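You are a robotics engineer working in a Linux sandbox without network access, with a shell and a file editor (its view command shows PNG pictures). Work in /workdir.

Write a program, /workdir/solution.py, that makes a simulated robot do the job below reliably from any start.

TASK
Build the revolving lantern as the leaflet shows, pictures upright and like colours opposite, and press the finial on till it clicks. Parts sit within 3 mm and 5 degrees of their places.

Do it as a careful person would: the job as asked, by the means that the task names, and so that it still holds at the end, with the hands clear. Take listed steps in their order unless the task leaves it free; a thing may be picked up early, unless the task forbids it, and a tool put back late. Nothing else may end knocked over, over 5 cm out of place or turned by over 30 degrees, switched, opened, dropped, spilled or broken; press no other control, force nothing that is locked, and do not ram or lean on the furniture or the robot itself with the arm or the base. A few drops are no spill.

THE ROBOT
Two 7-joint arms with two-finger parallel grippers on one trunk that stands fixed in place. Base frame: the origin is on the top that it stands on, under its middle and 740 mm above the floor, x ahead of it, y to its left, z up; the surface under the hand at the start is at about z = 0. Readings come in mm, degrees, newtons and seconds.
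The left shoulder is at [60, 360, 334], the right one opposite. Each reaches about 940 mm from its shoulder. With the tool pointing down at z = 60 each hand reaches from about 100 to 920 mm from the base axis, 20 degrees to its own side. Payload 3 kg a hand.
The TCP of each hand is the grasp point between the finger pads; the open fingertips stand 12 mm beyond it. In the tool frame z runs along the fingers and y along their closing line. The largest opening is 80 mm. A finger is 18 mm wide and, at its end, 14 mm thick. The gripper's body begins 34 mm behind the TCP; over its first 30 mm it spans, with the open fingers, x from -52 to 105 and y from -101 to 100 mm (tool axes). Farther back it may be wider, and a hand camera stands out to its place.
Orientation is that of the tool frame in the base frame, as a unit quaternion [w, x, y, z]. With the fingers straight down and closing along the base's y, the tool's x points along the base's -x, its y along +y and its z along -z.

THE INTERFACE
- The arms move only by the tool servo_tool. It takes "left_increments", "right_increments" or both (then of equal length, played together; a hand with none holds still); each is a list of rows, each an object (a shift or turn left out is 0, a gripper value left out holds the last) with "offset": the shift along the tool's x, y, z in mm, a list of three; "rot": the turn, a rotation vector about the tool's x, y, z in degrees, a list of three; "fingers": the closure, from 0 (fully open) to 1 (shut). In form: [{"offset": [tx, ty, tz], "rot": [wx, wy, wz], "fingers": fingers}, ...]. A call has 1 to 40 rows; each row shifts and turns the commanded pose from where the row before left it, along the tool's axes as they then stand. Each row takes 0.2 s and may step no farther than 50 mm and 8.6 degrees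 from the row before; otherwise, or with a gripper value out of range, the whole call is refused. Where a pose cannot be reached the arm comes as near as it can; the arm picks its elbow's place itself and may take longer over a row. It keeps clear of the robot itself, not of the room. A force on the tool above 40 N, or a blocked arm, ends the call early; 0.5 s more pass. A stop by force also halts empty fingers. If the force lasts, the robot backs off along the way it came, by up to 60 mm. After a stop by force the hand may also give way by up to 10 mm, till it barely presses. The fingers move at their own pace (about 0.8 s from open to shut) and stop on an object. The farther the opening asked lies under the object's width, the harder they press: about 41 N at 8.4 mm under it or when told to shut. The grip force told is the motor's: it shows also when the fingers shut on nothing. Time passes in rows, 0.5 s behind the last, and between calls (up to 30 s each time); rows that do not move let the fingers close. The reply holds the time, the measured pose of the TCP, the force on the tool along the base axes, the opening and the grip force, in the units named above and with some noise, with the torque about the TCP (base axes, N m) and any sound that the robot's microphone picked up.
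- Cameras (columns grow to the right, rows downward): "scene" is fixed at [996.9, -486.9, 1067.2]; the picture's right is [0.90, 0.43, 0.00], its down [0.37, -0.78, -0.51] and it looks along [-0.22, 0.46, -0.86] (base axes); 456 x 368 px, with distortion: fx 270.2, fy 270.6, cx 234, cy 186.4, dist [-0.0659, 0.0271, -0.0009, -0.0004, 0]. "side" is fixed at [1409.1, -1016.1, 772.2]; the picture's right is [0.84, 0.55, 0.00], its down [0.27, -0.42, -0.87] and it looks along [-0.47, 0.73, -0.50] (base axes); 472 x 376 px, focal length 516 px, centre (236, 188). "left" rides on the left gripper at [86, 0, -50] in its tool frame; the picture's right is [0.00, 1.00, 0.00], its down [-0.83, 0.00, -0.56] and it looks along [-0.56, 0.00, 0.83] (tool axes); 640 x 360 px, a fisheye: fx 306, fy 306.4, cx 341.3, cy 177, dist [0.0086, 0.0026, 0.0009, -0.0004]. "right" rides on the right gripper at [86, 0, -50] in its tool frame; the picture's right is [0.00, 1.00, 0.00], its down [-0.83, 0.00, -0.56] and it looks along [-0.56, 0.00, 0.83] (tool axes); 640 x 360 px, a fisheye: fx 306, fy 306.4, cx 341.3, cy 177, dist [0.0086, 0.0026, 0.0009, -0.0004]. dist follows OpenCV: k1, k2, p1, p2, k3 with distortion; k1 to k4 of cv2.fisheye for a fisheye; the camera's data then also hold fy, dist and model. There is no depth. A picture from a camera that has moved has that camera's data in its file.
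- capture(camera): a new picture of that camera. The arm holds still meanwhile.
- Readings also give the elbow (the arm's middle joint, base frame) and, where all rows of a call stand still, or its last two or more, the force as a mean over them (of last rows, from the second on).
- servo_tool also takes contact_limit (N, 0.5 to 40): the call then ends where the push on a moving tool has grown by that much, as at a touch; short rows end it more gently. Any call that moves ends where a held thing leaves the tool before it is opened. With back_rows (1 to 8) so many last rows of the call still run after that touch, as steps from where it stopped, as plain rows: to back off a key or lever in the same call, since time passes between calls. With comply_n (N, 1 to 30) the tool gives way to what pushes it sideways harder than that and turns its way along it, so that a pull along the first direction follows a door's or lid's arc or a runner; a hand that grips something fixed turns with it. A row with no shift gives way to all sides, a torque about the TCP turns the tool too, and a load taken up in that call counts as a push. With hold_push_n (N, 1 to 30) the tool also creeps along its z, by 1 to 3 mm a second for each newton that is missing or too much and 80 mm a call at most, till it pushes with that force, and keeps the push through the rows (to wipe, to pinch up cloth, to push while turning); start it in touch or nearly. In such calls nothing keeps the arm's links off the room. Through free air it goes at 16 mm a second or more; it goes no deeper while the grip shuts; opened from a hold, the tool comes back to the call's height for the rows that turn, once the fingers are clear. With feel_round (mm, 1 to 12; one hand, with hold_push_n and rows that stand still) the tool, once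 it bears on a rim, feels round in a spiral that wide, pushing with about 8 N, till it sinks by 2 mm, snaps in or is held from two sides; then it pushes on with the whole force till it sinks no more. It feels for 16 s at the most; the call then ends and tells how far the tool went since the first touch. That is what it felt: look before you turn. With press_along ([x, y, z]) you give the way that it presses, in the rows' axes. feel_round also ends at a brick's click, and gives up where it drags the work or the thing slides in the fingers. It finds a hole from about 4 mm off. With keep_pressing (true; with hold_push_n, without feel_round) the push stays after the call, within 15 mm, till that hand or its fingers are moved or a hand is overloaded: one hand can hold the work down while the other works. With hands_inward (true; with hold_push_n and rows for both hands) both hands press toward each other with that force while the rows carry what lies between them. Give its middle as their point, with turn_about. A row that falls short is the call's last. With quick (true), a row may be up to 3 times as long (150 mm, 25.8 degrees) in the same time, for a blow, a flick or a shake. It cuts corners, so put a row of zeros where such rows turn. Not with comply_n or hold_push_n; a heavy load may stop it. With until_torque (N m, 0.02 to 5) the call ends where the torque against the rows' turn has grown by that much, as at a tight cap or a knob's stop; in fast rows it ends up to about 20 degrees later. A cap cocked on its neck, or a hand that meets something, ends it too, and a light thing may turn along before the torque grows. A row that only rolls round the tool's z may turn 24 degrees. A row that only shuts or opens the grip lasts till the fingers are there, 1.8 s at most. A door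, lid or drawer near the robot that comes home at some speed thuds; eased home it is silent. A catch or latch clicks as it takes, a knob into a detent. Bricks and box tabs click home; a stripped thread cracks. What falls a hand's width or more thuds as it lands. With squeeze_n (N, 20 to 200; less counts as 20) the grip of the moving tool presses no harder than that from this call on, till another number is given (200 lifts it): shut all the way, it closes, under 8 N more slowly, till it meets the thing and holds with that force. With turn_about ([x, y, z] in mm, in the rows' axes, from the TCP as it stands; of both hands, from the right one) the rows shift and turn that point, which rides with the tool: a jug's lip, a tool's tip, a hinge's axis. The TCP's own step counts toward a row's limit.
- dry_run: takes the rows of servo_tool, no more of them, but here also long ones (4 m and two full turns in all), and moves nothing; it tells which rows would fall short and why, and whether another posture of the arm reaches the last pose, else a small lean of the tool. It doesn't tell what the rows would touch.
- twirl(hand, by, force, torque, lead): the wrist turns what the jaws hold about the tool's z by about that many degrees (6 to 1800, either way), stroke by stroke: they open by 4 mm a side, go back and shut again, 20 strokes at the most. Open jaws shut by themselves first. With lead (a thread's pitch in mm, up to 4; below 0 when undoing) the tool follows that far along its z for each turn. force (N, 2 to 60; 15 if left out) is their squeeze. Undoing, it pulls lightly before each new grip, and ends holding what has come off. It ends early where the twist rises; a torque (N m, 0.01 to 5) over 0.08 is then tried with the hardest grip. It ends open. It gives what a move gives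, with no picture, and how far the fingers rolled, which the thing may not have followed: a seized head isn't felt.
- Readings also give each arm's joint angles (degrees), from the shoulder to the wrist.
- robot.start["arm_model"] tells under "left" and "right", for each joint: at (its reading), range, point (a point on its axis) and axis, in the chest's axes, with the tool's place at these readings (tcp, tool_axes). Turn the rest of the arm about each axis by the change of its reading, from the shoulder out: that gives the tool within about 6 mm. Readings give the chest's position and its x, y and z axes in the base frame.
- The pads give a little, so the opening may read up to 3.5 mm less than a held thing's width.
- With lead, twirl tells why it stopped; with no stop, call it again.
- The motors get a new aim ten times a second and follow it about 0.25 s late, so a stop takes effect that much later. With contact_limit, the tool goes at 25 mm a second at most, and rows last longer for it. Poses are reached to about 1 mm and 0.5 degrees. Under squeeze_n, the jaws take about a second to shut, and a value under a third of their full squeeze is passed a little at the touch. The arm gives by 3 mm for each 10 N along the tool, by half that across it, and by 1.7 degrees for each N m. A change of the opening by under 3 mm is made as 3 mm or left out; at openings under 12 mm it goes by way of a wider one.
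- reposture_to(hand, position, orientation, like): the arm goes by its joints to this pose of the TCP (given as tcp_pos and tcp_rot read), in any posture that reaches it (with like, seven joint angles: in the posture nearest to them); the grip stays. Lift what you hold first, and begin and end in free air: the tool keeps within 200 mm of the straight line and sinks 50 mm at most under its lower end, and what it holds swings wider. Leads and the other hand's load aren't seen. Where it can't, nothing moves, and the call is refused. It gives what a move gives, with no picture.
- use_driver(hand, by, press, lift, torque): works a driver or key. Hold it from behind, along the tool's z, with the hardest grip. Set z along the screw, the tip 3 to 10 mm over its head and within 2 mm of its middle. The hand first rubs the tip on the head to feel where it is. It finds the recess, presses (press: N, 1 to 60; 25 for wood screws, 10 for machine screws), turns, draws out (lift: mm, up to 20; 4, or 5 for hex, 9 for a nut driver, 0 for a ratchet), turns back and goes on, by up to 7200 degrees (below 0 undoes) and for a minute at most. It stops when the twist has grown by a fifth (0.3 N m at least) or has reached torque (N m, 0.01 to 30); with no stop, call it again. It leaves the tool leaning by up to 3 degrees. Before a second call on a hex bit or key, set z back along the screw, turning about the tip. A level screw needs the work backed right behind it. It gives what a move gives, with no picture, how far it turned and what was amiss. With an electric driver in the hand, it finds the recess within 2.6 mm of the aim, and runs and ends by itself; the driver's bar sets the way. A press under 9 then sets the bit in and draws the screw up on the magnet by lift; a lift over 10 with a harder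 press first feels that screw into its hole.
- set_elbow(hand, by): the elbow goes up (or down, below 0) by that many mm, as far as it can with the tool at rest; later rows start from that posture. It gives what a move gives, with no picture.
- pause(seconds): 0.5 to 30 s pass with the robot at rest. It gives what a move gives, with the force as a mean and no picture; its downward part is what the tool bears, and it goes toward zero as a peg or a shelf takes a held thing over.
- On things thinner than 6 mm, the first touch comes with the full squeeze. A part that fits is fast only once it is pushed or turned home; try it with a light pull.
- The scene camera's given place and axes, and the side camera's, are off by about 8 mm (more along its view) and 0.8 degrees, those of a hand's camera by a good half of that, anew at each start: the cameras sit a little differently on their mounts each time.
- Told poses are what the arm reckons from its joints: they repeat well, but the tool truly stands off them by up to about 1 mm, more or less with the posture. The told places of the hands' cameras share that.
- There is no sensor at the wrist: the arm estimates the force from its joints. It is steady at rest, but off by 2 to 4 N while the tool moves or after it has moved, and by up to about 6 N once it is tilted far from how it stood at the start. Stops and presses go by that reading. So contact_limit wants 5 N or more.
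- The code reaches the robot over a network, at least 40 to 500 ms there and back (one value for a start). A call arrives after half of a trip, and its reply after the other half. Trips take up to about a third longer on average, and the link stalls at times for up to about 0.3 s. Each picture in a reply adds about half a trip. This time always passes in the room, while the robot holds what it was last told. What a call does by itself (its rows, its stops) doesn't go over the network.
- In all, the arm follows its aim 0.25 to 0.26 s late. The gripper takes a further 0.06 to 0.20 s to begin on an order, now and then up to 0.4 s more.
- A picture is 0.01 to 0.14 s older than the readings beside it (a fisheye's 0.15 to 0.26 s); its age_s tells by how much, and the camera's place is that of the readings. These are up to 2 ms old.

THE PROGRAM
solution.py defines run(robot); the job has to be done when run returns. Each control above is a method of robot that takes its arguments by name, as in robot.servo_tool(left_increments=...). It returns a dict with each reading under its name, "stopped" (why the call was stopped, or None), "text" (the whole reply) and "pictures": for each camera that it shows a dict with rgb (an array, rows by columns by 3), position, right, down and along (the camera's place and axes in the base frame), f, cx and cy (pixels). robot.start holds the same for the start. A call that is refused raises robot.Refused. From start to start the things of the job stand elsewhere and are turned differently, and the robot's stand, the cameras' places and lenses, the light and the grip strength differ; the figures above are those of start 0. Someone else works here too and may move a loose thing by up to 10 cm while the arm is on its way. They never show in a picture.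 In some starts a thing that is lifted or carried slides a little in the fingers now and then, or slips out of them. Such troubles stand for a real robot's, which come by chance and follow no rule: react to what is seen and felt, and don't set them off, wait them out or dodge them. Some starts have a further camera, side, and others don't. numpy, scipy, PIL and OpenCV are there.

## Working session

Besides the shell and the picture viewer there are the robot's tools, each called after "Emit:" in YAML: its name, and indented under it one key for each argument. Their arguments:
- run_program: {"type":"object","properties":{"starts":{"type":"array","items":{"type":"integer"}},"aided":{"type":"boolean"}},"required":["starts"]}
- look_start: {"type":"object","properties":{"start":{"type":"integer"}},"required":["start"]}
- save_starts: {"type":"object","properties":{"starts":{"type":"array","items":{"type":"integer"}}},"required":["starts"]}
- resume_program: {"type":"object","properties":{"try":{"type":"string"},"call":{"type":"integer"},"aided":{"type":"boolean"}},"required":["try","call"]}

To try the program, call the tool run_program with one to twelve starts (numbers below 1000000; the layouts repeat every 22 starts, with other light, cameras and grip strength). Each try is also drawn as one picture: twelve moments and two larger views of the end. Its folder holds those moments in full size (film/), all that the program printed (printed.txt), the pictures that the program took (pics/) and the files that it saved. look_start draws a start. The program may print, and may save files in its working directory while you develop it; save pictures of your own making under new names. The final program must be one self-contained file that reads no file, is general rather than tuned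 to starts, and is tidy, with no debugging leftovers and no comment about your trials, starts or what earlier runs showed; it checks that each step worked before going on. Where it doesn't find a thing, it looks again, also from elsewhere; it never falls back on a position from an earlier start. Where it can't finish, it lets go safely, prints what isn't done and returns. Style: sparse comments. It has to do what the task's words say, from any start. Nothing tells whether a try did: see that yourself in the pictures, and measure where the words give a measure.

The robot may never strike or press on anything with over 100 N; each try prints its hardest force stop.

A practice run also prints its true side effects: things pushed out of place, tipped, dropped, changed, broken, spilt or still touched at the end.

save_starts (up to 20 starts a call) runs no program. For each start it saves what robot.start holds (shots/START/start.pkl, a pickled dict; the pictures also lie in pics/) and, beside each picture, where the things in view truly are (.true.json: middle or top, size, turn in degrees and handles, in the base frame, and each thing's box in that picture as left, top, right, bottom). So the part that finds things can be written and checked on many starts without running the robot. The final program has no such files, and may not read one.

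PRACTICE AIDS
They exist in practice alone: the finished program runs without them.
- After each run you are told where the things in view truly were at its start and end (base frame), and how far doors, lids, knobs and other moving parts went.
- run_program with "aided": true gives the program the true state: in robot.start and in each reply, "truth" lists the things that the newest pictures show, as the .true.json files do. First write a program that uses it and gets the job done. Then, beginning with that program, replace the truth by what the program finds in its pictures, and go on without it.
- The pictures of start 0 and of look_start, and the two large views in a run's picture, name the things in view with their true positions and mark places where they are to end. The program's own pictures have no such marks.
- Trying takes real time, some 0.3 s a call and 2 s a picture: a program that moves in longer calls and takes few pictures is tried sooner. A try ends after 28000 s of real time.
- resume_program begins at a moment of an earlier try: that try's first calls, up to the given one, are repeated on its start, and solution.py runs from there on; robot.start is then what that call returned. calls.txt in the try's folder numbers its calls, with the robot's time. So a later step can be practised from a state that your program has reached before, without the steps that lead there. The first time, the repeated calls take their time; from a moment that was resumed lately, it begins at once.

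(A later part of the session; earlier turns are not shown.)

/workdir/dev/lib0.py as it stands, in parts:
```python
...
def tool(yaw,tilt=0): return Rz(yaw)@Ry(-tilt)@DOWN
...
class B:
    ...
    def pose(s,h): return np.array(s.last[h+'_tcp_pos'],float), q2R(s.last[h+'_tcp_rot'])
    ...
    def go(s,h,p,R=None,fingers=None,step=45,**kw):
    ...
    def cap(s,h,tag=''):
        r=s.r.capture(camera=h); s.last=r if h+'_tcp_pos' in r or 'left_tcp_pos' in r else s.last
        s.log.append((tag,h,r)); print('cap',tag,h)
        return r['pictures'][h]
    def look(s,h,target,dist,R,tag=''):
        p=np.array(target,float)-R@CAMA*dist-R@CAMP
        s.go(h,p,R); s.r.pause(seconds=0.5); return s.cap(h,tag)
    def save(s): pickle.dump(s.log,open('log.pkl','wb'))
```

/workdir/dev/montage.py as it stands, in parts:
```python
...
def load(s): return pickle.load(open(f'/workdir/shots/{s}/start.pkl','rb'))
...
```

Emit:
run_program:
  starts: [0]
  aided: true

```text
start 0: the program ran to its end; ended at 24 s after 19 calls; force stops 0; side effects: none; picture: runs/004_start0/film.png
truly, at the start (base frame, mm): lantern base middle [571.0, 37.0, 11.0], turned 76.0 degrees; lantern light middle [854.0, 60.0, 9.0], turned 71.0 degrees; spindle middle [762.0, 134.0, 47.0], turned 79.0 degrees; paper drum middle [709.0, -18.0, 36.0], turned -92.0 degrees; grooved post middle [769.0, 173.0, 73.0], turned 79.0 degrees; grooved post middle [777.0, 212.0, 73.0], turned 79.0 degrees; grooved post middle [784.0, 252.0, 73.0], turned 79.0 degrees; grooved post middle [792.0, 291.0, 73.0], turned 79.0 degrees; yellow lantern panel middle [813.0, 439.0, 63.0], turned 100.0 degrees; pink lantern panel middle [779.0, 433.0, 63.0], turned 100.0 degrees; yellow lantern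 panel middle [742.0, 427.0, 63.0], turned 100.0 degrees; pink lantern panel middle [705.0, 421.0, 63.0], turned 100.0 degrees; top frame middle [827.0, -371.0, 16.0], turned -76.0 degrees; lantern roof middle [762.0, -202.0, 31.0], turned 88.0 degrees; finial middle [905.0, -173.0, 9.0], turned 166.0 degrees; beater middle [405.0, -194.0, 63.0], turned -90.0 degrees
truly, at the end (base frame, mm): lantern base middle [571.0, 37.0, 11.0], turned 76.0 degrees; lantern light middle [854.0, 60.0, 9.0], turned 71.0 degrees; spindle middle [762.0, 134.0, 47.0], turned 79.0 degrees; paper drum middle [709.0, -18.0, 36.0], turned -92.0 degrees; grooved post middle [769.0, 173.0, 73.0], turned 79.0 degrees; grooved post middle [777.0, 212.0, 73.0], turned 79.0 degrees; grooved post middle [784.0, 252.0, 73.0], turned 79.0 degrees; grooved post middle [792.0, 291.0, 73.0], turned 79.0 degrees; yellow lantern panel middle [813.0, 439.0, 63.0], turned 100.0 degrees; pink lantern panel middle [779.0, 433.0, 63.0], turned 100.0 degrees; yellow lantern panel middle [742.0, 427.0, 63.0], turned 100.0 degrees; pink lantern panel middle [705.0, 421.0, 63.0], turned 100.0 degrees; top frame middle [827.0, -371.0, 16.0], turned -76.0 degrees; lantern roof middle [762.0, -202.0, 31.0], turned 88.0 degrees; finial middle [905.0, -173.0, 9.0], turned 166.0 degrees; post stand middle [777.0, 212.0, 9.0], turned 79.0 degrees
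y right
time_s: 5.1
left_tcp_pos: [341.5, 671.8, 420.5]
left_tcp_rot: [0.0, 0.001, 1.0, 0.001]
left_ft_force: [0.5, -0.8, 0.2]
left_moment: [-0.05, 0.12, -0.01]
left_finger_gap: 80.0
left_gripper_force: 0.2
left_joint angles: [-47.5, -25.2, -0.4, 131.4, -0.2, 73.8, -47.8]
left_elbow: [18.9, 315.8, 655.1]
right_tcp_pos: [721.1, -370.4, 400.3]
right_tcp_rot: [-0.001, 0.0, 1.0, 0.001]
right_ft_force: [-0.7, 0.7, 0.2]
right_moment: [-0.16, -0.2, -0.19]
right_finger_gap: 80.0
right_gripper_force: 0.0
right_joint angles: [0.3, 19.0, -1.5, 82.9, 0.6, 78.2, -1.2]
right_elbow: [240.9, -361.0, 606.0]
right joints allow a turn about the tool's z of: [120.0, -210.0]
chest position: [-0.0, 0.1, 334.2]
chest axes: [[1.0, 0.0, 0.0], [0.0, 1.0, 0.0], [0.0, 0.0, 1.0]]
dict_keys(['stopped', 'text', 'time_s', 'left_tcp_pos', 'left_tcp_rot', 'left_ft_force', 'left_moment', 'left_finger_gap', 'left_gripper_force', 'left_joint angles', 'left_elbow', 'right_tcp_pos', 'right_tcp_rot', 'right_ft_force', 'right_moment', 'right_finger_gap', 'right_gripper_force', 'right_joint angles', 'right_elbow', "right joints allow a turn about the tool's z of", 'chest position', 'chest axes', 'truth', 'pictures'])
go right [ 720. -100.  400.] err [-0.7  0.  -2.3] 0.16 None F [0.1, -0.3, -0.2] q [17.8, 30.3, 5.6, 66.2, -2.9, 83.7, 23.0] t 7.6 []
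cap survey right
go right [ 720. -100.  400.] err [-1.6  0.  -0.6] 13.3 None F [0.8, 1.7, -0.6] q [18.5, 52.6, 5.8, 25.8, -0.1, 112.5, 22.6] t 9.3 []
cap survey right
go right [ 800. -200.  200.] err [-0.2 -0.3  0.6] 0.11 None F [-1.8, 2.0, -0.1] q [10.5, 46.4, 2.6, 68.2, -2.1, 65.4, 13.1] t 11.9 []
cap roof right
go right [ 820. -370.  150.] err [ 0.3 -0.3 -0.7] 0.28 None F [0.2, 1.6, 0.0] q [-1.4, 50.7, 1.0, 68.3, -0.7, 61.1, -0.7] t 13.8 []
cap frame right
go right [ 800. -370.  400.] err [-0.5  1.  -0.2] 0.23 None F [-0.9, 2.1, 0.5] q [-1.1, 40.6, 0.9, 48.7, -0.6, 90.7, -0.7] t 16.1 []
right hand would fall short: row 1 (row 1: the arm is stretched; short by 186.0 mm and 0.0 degrees; no clear posture reaches the last pose from here)
go left [600. 400. 420.] err [0.2 1.3 0.6] 0.0 None F [-1.1, -0.4, 0.5] q [-32.4, -4.2, 27.1, 109.8, 2.0, 73.9, -5.9] t 19.6 []
go left [760. 400. 300.] err [-0.4 -0.6 -0.5] 0.16 None F [-1.6, -1.2, 0.3] q [-24.9, 31.9, 28.4, 82.1, -15.5, 69.9, 5.1] t 21.4 []
cap panels left
go left [760. 230. 250.] err [ 0.7  0.4 -0.4] 0.23 None F [-1.6, -1.1, -0.2] q [-10.7, 36.8, 28.1, 82.0, -18.2, 65.7, 20.2] t 23.3 []
cap posts left
```

```bash
cd /workdir; ls -R runs/004_start0 | head -60; head -c 5000 runs/004_start0/printed.txt; cat runs/004_start0/calls.txt | cut -c1-200
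```

```text
runs/004_start0:
calls.txt
film
film.png
log.pkl
pics
printed.txt
solution.py

runs/004_start0/film:
00_0s.png
01_0s.png
02_5s.png
03_5s.png
04_5s.png
05_12s.png
06_12s.png
07_20s.png
08_20s.png
09_20s.png
10_24s.png
11_24s.png

runs/004_start0/pics:
000_left.json
000_left.png
000_right.json
000_right.png
000_scene.json
000_scene.png
000_side.json
000_side.png
005_right.json
005_right.png
007_right.json
007_right.png
009_right.json
009_right.png
012_right.json
012_right.png
014_right.json
014_right.png
020_left.json
020_left.png
022_left.json
022_left.png
dict_keys(['stopped', 'text', 'time_s', 'left_tcp_pos', 'left_tcp_rot', 'left_ft_force', 'left_moment', 'left_finger_gap', 'left_gripper_force', 'left_joint angles', 'left_elbow', 'right_tcp_pos', 'right_tcp_rot', 'right_ft_force', 'right_moment', 'right_finger_gap', 'right_gripper_force', 'right_joint angles', 'right_elbow', 'chest position', 'chest axes', 'truth', 'pictures', 'arm_model'])
[{'name': 'lantern base', 'centre': [571.0, 37.0, 11.0], 'size': [140.0, 140.0, 22.0], 'yaw': 76.0, 'tilt': 0, 'foot_top_z': [0.0, 22.0]}, {'name': 'lantern light', 'centre': [854.0, 60.0, 9.0], 'size': [40.0, 40.0, 18.0], 'yaw': 71.0, 'tilt': 0, 'foot_top_z': [0.0, 18.0]}, {'name': 'spindle', 'centre': [762.0, 134.0, 47.0], 'size': [14.0, 14.0, 81.0], 'yaw': 79.0, 'tilt': 0, 'foot_top_z': [6.0, 87.0]}, {'name': 'paper drum', 'centre': [709.0, -18.0, 36.0], 'size': [68.0, 68.0, 72.0], 'yaw': -92.0, 'tilt': 0, 'foot_top_z': [0.0, 72.0]}, {'name': 'grooved post', 'centre': [769.0, 173.0, 73.0], 'size': [16.0, 16.0, 132.0], 'yaw': 79.0, 'tilt': 0, 'foot_top_z': [7.0, 139.0]}, {'name': 'grooved post', 'centre': [777.0, 212.0, 73.0], 'size': [16.0, 16.0, 132.0], 'yaw': 79.0, 'tilt': 0, 'foot_top_z': [7.0, 139.0]}, {'name': 'grooved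 post', 'centre': [784.0, 252.0, 73.0], 'size': [16.0, 16.0, 132.0], 'yaw': 79.0, 'tilt': 0, 'foot_top_z': [7.0, 139.0]}, {'name': 'grooved post', 'centre': [792.0, 291.0, 73.0], 'size': [16.0, 16.0, 132.0], 'yaw': 79.0, 'tilt': 0, 'foot_top_z': [7.0, 139.0]}, {'name': 'yellow lantern panel', 'centre': [813.0, 439.0, 63.0], 'size': [96.0, 4.0, 109.0], 'yaw': 100.0, 'tilt': 2, 'foot_top_z': [8.0, 117.0]}, {'name': 'pink lantern panel', 'centre': [779.0, 433.0, 63.0], 'size': [96.0, 4.0, 109.0], 'yaw': 100.0, 'tilt': 2, 'foot_top_z': [8.0, 117.0]}, {'name': 'yellow lantern panel', 'centre': [742.0, 427.0, 63.0], 'size': [96.0, 4.0, 109.0], 'yaw': 100.0, 'tilt': 2, 'foot_top_z': [8.0, 117.0]}, {'name': 'pink lantern panel', 'centre': [705.0, 421.0, 63.0], 'size': [96.0, 4.0, 109.0], 'yaw': 100.0, 'tilt': 2, 'foot_top_z': [8.0, 117.0]}, {'name': 'top frame', 'centre': [827.0, -371.0, 16.0], 'size': [140.0, 140.0, 12.0], 'yaw': -76.0, 'tilt': 6, 'foot_top_z': [0.0, 32.0]}, {'name': 'lantern roof', 'centre': [762.0, -202.0, 31.0], 'size': [126.0, 126.0, 62.0], 'yaw': 88.0, 'tilt': 0, 'foot_top_z': [0.0, 62.0]}, {'name': 'finial', 'centre': [905.0, -173.0, 9.0], 'size': [21.0, 21.0, 30.0], 'yaw': 166.0, 'tilt': 109, 'foot_top_z': [-6.0, 24.0]}, {'name': 'beater', 'centre': [405.0, -194.0, 63.0], 'size': [16.0, 16.0, 118.0], 'yaw': -90.0, 'tilt': 2, 'foot_top_z': [4.0, 122.0]}]
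['Refused', 'start']
go right [ 484.1 -211.9  420. ] err [-0.9 -0.1  0.3] 0.16 None F [-1.6, 2.7, -0.9] q [10.0, -20.3, 8.1, 126.8, 2.9, 73.3, 16.8] t 1.4 []
time_s: 1.4
left_tcp_pos: [341.4, 671.5, 243.3]
left_tcp_rot: [0.0, 0.001, 1.0, 0.0]
left_ft_force: [-0.2, 0.0, -0.1]
left_moment: [0.0, -0.01, 0.0]
left_finger_gap: 80.0
left_gripper_force: 0.1
left_joint angles: [-49.1, -14.6, 1.2, 149.1, 0.4, 45.5, -48.2]
left_elbow: [60.9, 359.1, 661.1]
right_tcp_pos: [483.2, -212.0, 420.3]
right_tcp_rot: [0.001, 0.001, 1.0, 0.0]
right_ft_force: [-1.6, 2.7, -0.9]
right_moment: [-0.35, -0.14, -0.06]
right_finger_gap: 80.0
right_gripper_force: 0.1
right_joint angles: [10.0, -20.3, 8.1, 126.8, 2.9, 73.3, 16.8]
right_elbow: [25.2, -354.0, 659.0]
right joints allow a turn about the tool's z of: [110.0, -280.0]
chest position: [-0.0, 0.1, 334.2]
chest axes: [[1.0, 0.0, 0.0], [0.0, 1.0, 0.0], [0.0, 0.0, 1.0]]
dict_keys(['stopped', 'text', 'time_s', 'left_tcp_pos', 'left_tcp_rot', 'left_ft_force', 'left_moment', 'left_finger_gap', 'left_gripper_force', 'left_joint angles', 'left_elbow', 'right_tcp_pos', 'right_tcp_rot', 'right_ft_force', 'right_moment', 'right_finger_gap', 'right_gripper_force', 'right_joint angles', 'right_elbow', "right joints allow a turn about the tool's z of", 'chest position', 'chest axes', 'truth', 'pictures'])
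go left [341.4 671.5 420. ] err [0.  0.2 0.9] 0.16 None F [-0.5, -0.9, 0.2] q [-47.4, -25.3, -0.4, 131.4, -0.2, 73.8, -47.8] t 3.0 []
go right [ 720. -370.  400.] err [ 1.1 -0.4  0.3] 0.16 None F [-0.7, 0.7, 0.2] q [0.3, 19.0, -1.5, 82.9, 0.6, 78.2, -1.2] t 5.1 []
cap survey right
time_s: 5.1
left_tcp_pos: [341.5, 671.8, 420.5]
left_tcp_rot: [0.0, 0.001, 1.0, 0.001]
left_ft_force: [0.5, -0.8, 0.2]
left_moment: [-0.05, 0.12, -0.01]
left_finger_gap: 80.0
left_gripper_force: 0.2
left_joint angles: [-47.5, -25.2, -0.4, 131.4, -0.2, 73.8, -47.8]
left_elbow: [18.9, 315.8, 655.1]
right_tcp_pos: [721.1, -370.4, 400.3]
right_tcp_rot: [-0.001, 0.0, 1.0, 0.001]
right_ft_force: [-0.7, 0.7, 0.2]
right_moment: [-0.16, -0.2, -0.19]
right_finger_gap: 80.0
right_gripper_force: 0.0
right_joint angles: [0.3, 19.0, -1.5, 82.9, 0.6, 78.2, -1.2]
right_elbow: [240.9, -361.0, 606.0]
right joints allow a turn about the tool's z of: [120.0, -210.0]
chest position: [-0.0, 0.1, 334.2]
chest axes: [[1.0, 0.0, 0.0], [0.0, 1.0, 0.0], [0.0, 0.0, 1.01 1.4 s servo_tool
2 3.0 s servo_tool
3 5.1 s servo_tool
4 5.3 s capture
5 7.6 s servo_tool
6 7.8 s capture
7 9.3 s servo_tool
8 9.6 s capture
9 11.9 s servo_tool
10 12.2 s capture
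11 13.8 s servo_tool
12 14.0 s capture
13 16.1 s servo_tool
14 16.3 s dry_run
15 19.6 s servo_tool
16 21.4 s servo_tool
17 21.7 s capture
18 23.3 s servo_tool
19 23.6 s capture
```

View /workdir/runs/004_start0/film.png

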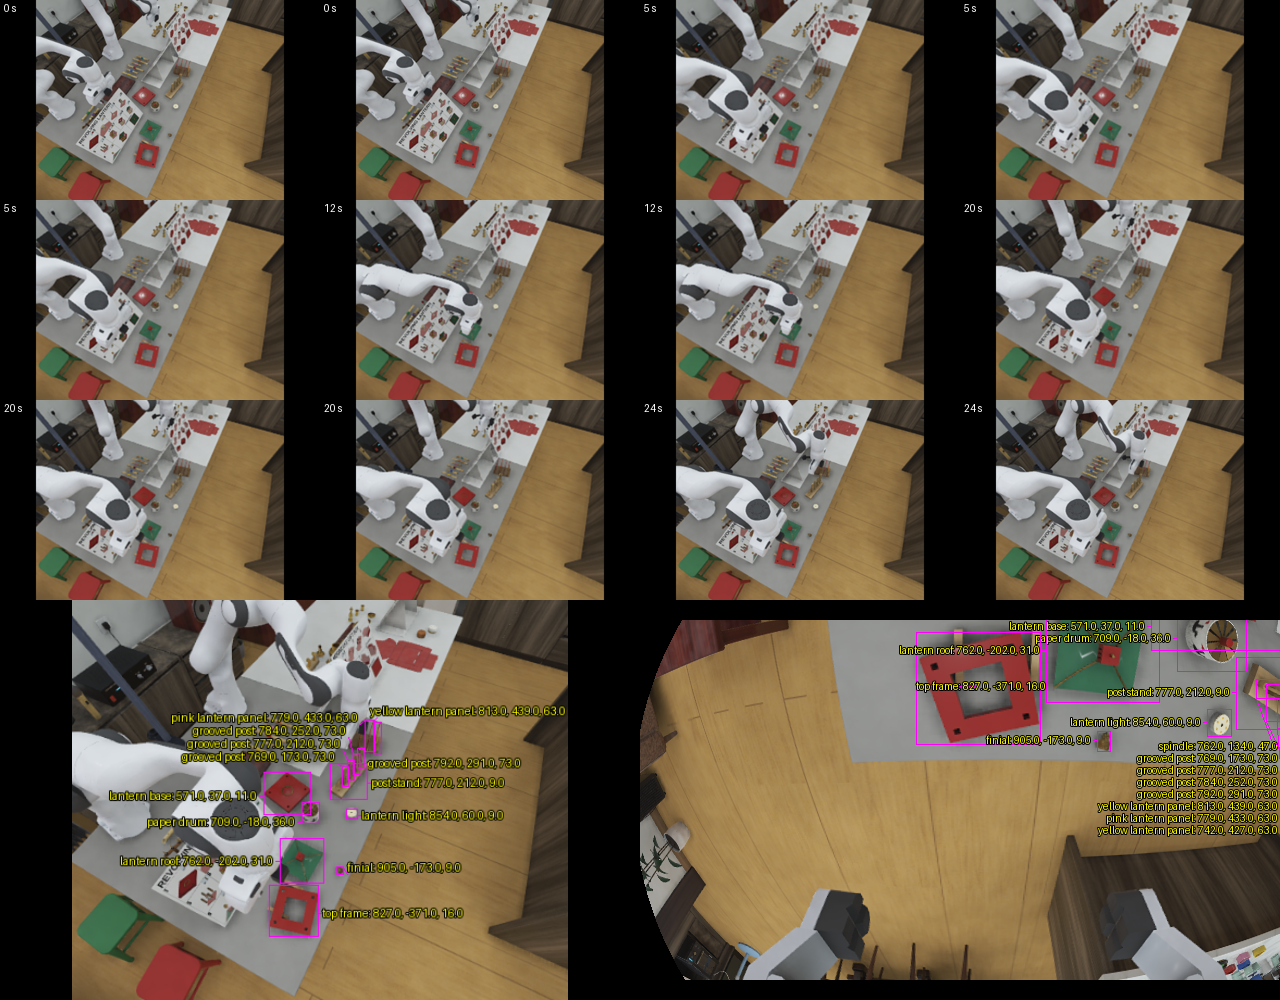

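```bash
cd /workdir; cat dev/lib0.py > solution.py; cat >> solution.py <<'E'
def run(robot):
    b=B(robot)
    p,R=b.pose('right'); b.go('right',[p[0],p[1],420])
    p,R=b.pose('left'); b.go('left',[p[0],p[1],420])
    b.go('right',[750,-315,400],tool(90,0))
    b.go('right',[750,-315,400],tool(178,0)); robot.pause(seconds=.5); b.cap('right','leaflet')
    b.go('right',[740,-400,260],tool(178,15)); robot.pause(seconds=.5); b.cap('right','leaflet')
    b.go('right',[740,-230,260],tool(178,15)); robot.pause(seconds=.5); b.cap('right','leaflet')
    b.go('right',[760,-400,170],tool(178,5)); robot.pause(seconds=.5); b.cap('right','leaflet')
    b.go('right',[760,-230,170],tool(178,5)); robot.pause(seconds=.5); b.cap('right','leaflet')
    b.go('right',[800,-300,300],tool(90,0))
    b.look('right',[827,-371,16],200,tool(90,0),'frame')
    b.look('right',[762,-202,45],150,tool(90,0),'roof')
    b.go('right',[800,-200,250],tool(45,10))
    b.look('right',[905,-173,9],120,tool(10,25),'finial')
    b.go('right',[800,-100,300],tool(45,10))
    b.look('right',[709,-18,60],140,tool(70,0),'drum')
    b.go('right',[700,-20,400],tool(90,0))
    b.look('right',[571,37,22],380,tool(90,0),'base')
    b.go('right',[600,-400,450],tool(0,0))
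    b.go('left',[600,400,420],tool(0,0))
    b.go('left',[760,300,350],tool(-60,0))
    b.look('left',[854,60,18],130,tool(-50,25),'light')
    b.go('left',[780,150,330],tool(-60,0))
    b.look('left',[770,180,130],140,tool(-90,0),'posts')
    b.look('left',[765,150,110],160,tool(-90,0),'posts')
    b.go('left',[760,250,330],tool(0,0))
    b.go('left',[760,250,330],tool(80,0))
    b.look('left',[762,134,87],200,tool(80,0),'spindle')
    b.look('left',[770,200,120],130,tool(80,0),'posts')
    b.look('left',[760,430,110],150,tool(90,0),'panels')
    b.go('left',[760,430,300],tool(90,0))
    b.go('left',[760,430,300],tool(0,0))
    b.go('left',[760,430,300],tool(-90,0))
    b.go('left',[760,430,300],tool(-170,0))
    b.look('left',[790,435,80],220,tool(-170,0),'panels')
    b.save()
E
cat > dev/show.py <<'E'
import sys,pickle,cv2,numpy as np
L=pickle.load(open(sys.argv[1]+'/log.pkl','rb'))
idx=[int(a) for a in sys.argv[3:]] or range(len(L))
sc=float(sys.argv[2])
ims=[]
for i in idx:
    tag,h,r=L[i]; im=r['pictures'][h]['rgb'][:,:,::-1]
    im=cv2.resize(im,None,fx=sc,fy=sc,interpolation=cv2.INTER_CUBIC)
    im=np.ascontiguousarray(im[::-1,::-1])
    cv2.putText(im,f'{i} {tag}',(5,20),0,0.7,(0,255,255),2); ims.append(im)
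n=max(1,int(2000//ims[0].shape[1]))
n=min(n,len(ims))
while len(ims)%n: ims.append(ims[0]*0)
cv2.imwrite('/workdir/view/v.png',np.vstack([np.hstack(ims[i:i+n]) for i in range(0,len(ims),n)]))
E
```

```text
(no output)
```

Emit:
run_program:
  starts: [0]

```text
start 0: the program ran to its end; ended at 105 s after 68 calls; force stops 0; side effects: none; picture: runs/005_start0/film.png
truly, at the start (base frame, mm): lantern base middle [571.0, 37.0, 11.0], turned 76.0 degrees; lantern light middle [854.0, 60.0, 9.0], turned 71.0 degrees; spindle middle [762.0, 134.0, 47.0], turned 79.0 degrees; paper drum middle [709.0, -18.0, 36.0], turned -92.0 degrees; grooved post middle [769.0, 173.0, 73.0], turned 79.0 degrees; grooved post middle [777.0, 212.0, 73.0], turned 79.0 degrees; grooved post middle [784.0, 252.0, 73.0], turned 79.0 degrees; grooved post middle [792.0, 291.0, 73.0], turned 79.0 degrees; yellow lantern panel middle [813.0, 439.0, 63.0], turned 100.0 degrees; pink lantern panel middle [779.0, 433.0, 63.0], turned 100.0 degrees; yellow lantern panel middle [742.0, 427.0, 63.0], turned 100.0 degrees; pink lantern panel middle [705.0, 421.0, 63.0], turned 100.0 degrees; top frame middle [827.0, -371.0, 16.0], turned -76.0 degrees; lantern roof middle [762.0, -202.0, 31.0], turned 88.0 degrees; finial middle [905.0, -173.0, 9.0], turned 166.0 degrees; beater middle [405.0, -194.0, 63.0], turned -90.0 degrees
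truly, at the end (base frame, mm): lantern base middle [571.0, 37.0, 11.0], turned 76.0 degrees; lantern light middle [854.0, 60.0, 9.0], turned 71.0 degrees; spindle middle [761.0, 134.0, 47.0], turned 79.0 degrees; paper drum middle [709.0, -18.0, 36.0], turned -92.0 degrees; grooved post middle [818.0, 142.0, 20.0], turned 169.0 degrees; grooved post middle [776.0, 213.0, 73.0], turned 79.0 degrees; grooved post middle [784.0, 252.0, 73.0], turned 79.0 degrees; grooved post middle [791.0, 291.0, 73.0], turned 79.0 degrees; yellow lantern panel middle [813.0, 439.0, 63.0], turned 100.0 degrees; pink lantern panel middle [779.0, 433.0, 63.0], turned 100.0 degrees; yellow lantern panel middle [742.0, 427.0, 63.0], turned 100.0 degrees; pink lantern panel middle [705.0, 421.0, 63.0], turned 100.0 degrees; top frame middle [827.0, -371.0, 16.0], turned -76.0 degrees; lantern roof middle [762.0, -202.0, 31.0], turned 88.0 degrees; finial middle [905.0, -173.0, 9.0], turned 166.0 degrees; slotted panel stand middle [759.0, 430.0, 13.0], turned 100.0 degrees
err [ 0.  -1.2  0.8] 0.3 None F [0.8, 2.1, -0.1] q [27.4, 7.6, 0.3, 115.8, -0.4, 56.9, -62.0] t 51.3 []
cap base right
go right [ 600. -400.  450.] err [0.6 0.4 1.1] 0.28 None F [0.7, 1.9, -0.2] q [10.1, -3.8, -13.8, 105.3, -1.0, 78.6, -3.6] t 56.1 []
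go left [600. 400. 420.] err [ 0.2 -0.1  0. ] 0.16 None F [-1.0, -0.2, 1.8] q [-32.3, -4.2, 27.2, 109.9, 1.9, 73.9, -5.8] t 58.9 []
go left [760. 300. 350.] err [0.3 1.4 1.4] 0.43 None F [-1.4, 0.9, 2.6] q [-21.2, 32.8, 36.2, 75.5, -18.9, 77.8, -45.0] t 62.0 []
go left [845.9  69.7  75.5] err [-1.5 -0.7 -0.8] 0.49 None F [-0.4, -1.7, 0.4] q [0.4, 69.6, 30.4, 60.8, -20.5, 34.2, -28.3] t 64.7 []
cap light left
go left [780. 150. 330.] err [ 0.9 -0.9  0.5] 0.28 None F [-0.1, -0.4, 0.1] q [-1.1, 45.1, 31.3, 56.8, -21.9, 83.2, -34.8] t 69.3 []
go left [770.  172.8 195.7] err [-0.3 -0.5  0.8] 0.18 None F [-1.6, -1.4, 1.5] q [-10.0, 47.2, 35.6, 76.5, -28.0, 65.2, -61.4] t 70.9 []
cap posts left
go left [765.  154.  192.3] err [ 0.7  0.4 -0.6] 0.16 None F [-0.9, -0.1, 0.3] q [-8.5, 47.6, 35.4, 76.4, -28.3, 64.8, -60.0] t 73.6 []
cap posts left
go left [760. 250. 330.] err [-0.8  0.2 -0.3] 0.47 None F [-0.4, -0.2, 0.3] q [-7.4, 31.4, 22.0, 76.7, -11.3, 74.1, 15.0] t 78.4 []
go left [760. 250. 330.] err [ 0.8 -0.2  0.3] 0.36 None F [-1.3, 1.3, 0.9] q [1.0, 30.3, 10.9, 76.4, -6.0, 73.6, 92.0] t 81.1 []
go left [757.4 107.8 202.3] err [-0.8  0.5 -1.1] 0.27 None F [-1.3, -1.1, 0.8] q [10.4, 43.1, 13.4, 74.9, -10.5, 63.1, 105.0] t 82.8 []
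cap spindle left
go left [772.2 212.6 177.5] err [-0.2 -0.2 -0.2] 0.47 None F [-2.2, -1.2, 0.0] q [3.0, 41.9, 11.6, 80.4, -8.8, 58.9, 95.9] t 85.7 []
cap posts left
go left [760.  431.6 184. ] err [-0.6 -0.2  0.4] 0.23 None F [-0.8, -0.7, -0.1] q [-12.1, 36.2, 7.6, 88.7, -5.2, 55.5, 87.2] t 89.0 []
cap panels left
go left [760. 430. 300.] err [-0.1 -0.4 -0.8] 0.23 None F [-3.1, -0.6, 0.1] q [-11.4, 29.7, 7.3, 81.7, -3.8, 68.9, 86.6] t 92.7 []
go left [760. 430. 300.] err [-0.6 -0.4 -0.1] 0.43 None F [-2.0, -1.9, 0.8] q [-21.9, 30.9, 21.3, 81.7, -11.9, 69.4, 0.6] t 95.8 []
go left [760. 430. 300.] err [-0.2  0.1 -0.1] 0.16 None F [-2.5, -1.8, 0.6] q [-32.4, 34.4, 35.8, 80.8, -20.4, 71.5, -84.8] t 99.0 []
go left [760. 430. 300.] err [ 0.4 -0.2  0.5] 0.4 None F [-2.0, -2.6, -0.2] q [-39.5, 38.4, 46.9, 80.2, -28.5, 73.7, -160.6] t 101.9 []
go left [827.2 441.6 211.9] err [-0.5 -0.6 -0.1] 0.39 None F [-0.9, 0.8, 0.3] q [-28.1, 56.6, 40.0, 59.2, -33.4, 74.4, -163.3] t 103.2 []
cap panels left
```

```bash
cd /workdir; python3 dev/show.py runs/005_start0 1.5 1 2 3 4; cp view/v.png view/v1.png;  python3 dev/show.py runs/005_start0 1.5 5 6 7 8 9 10; cp view/v.png view/v2.png; python3 dev/show.py runs/005_start0 1.5 11 12 13 14 15 16; cp view/v.png view/v3.png
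```

```text
(no output)
```

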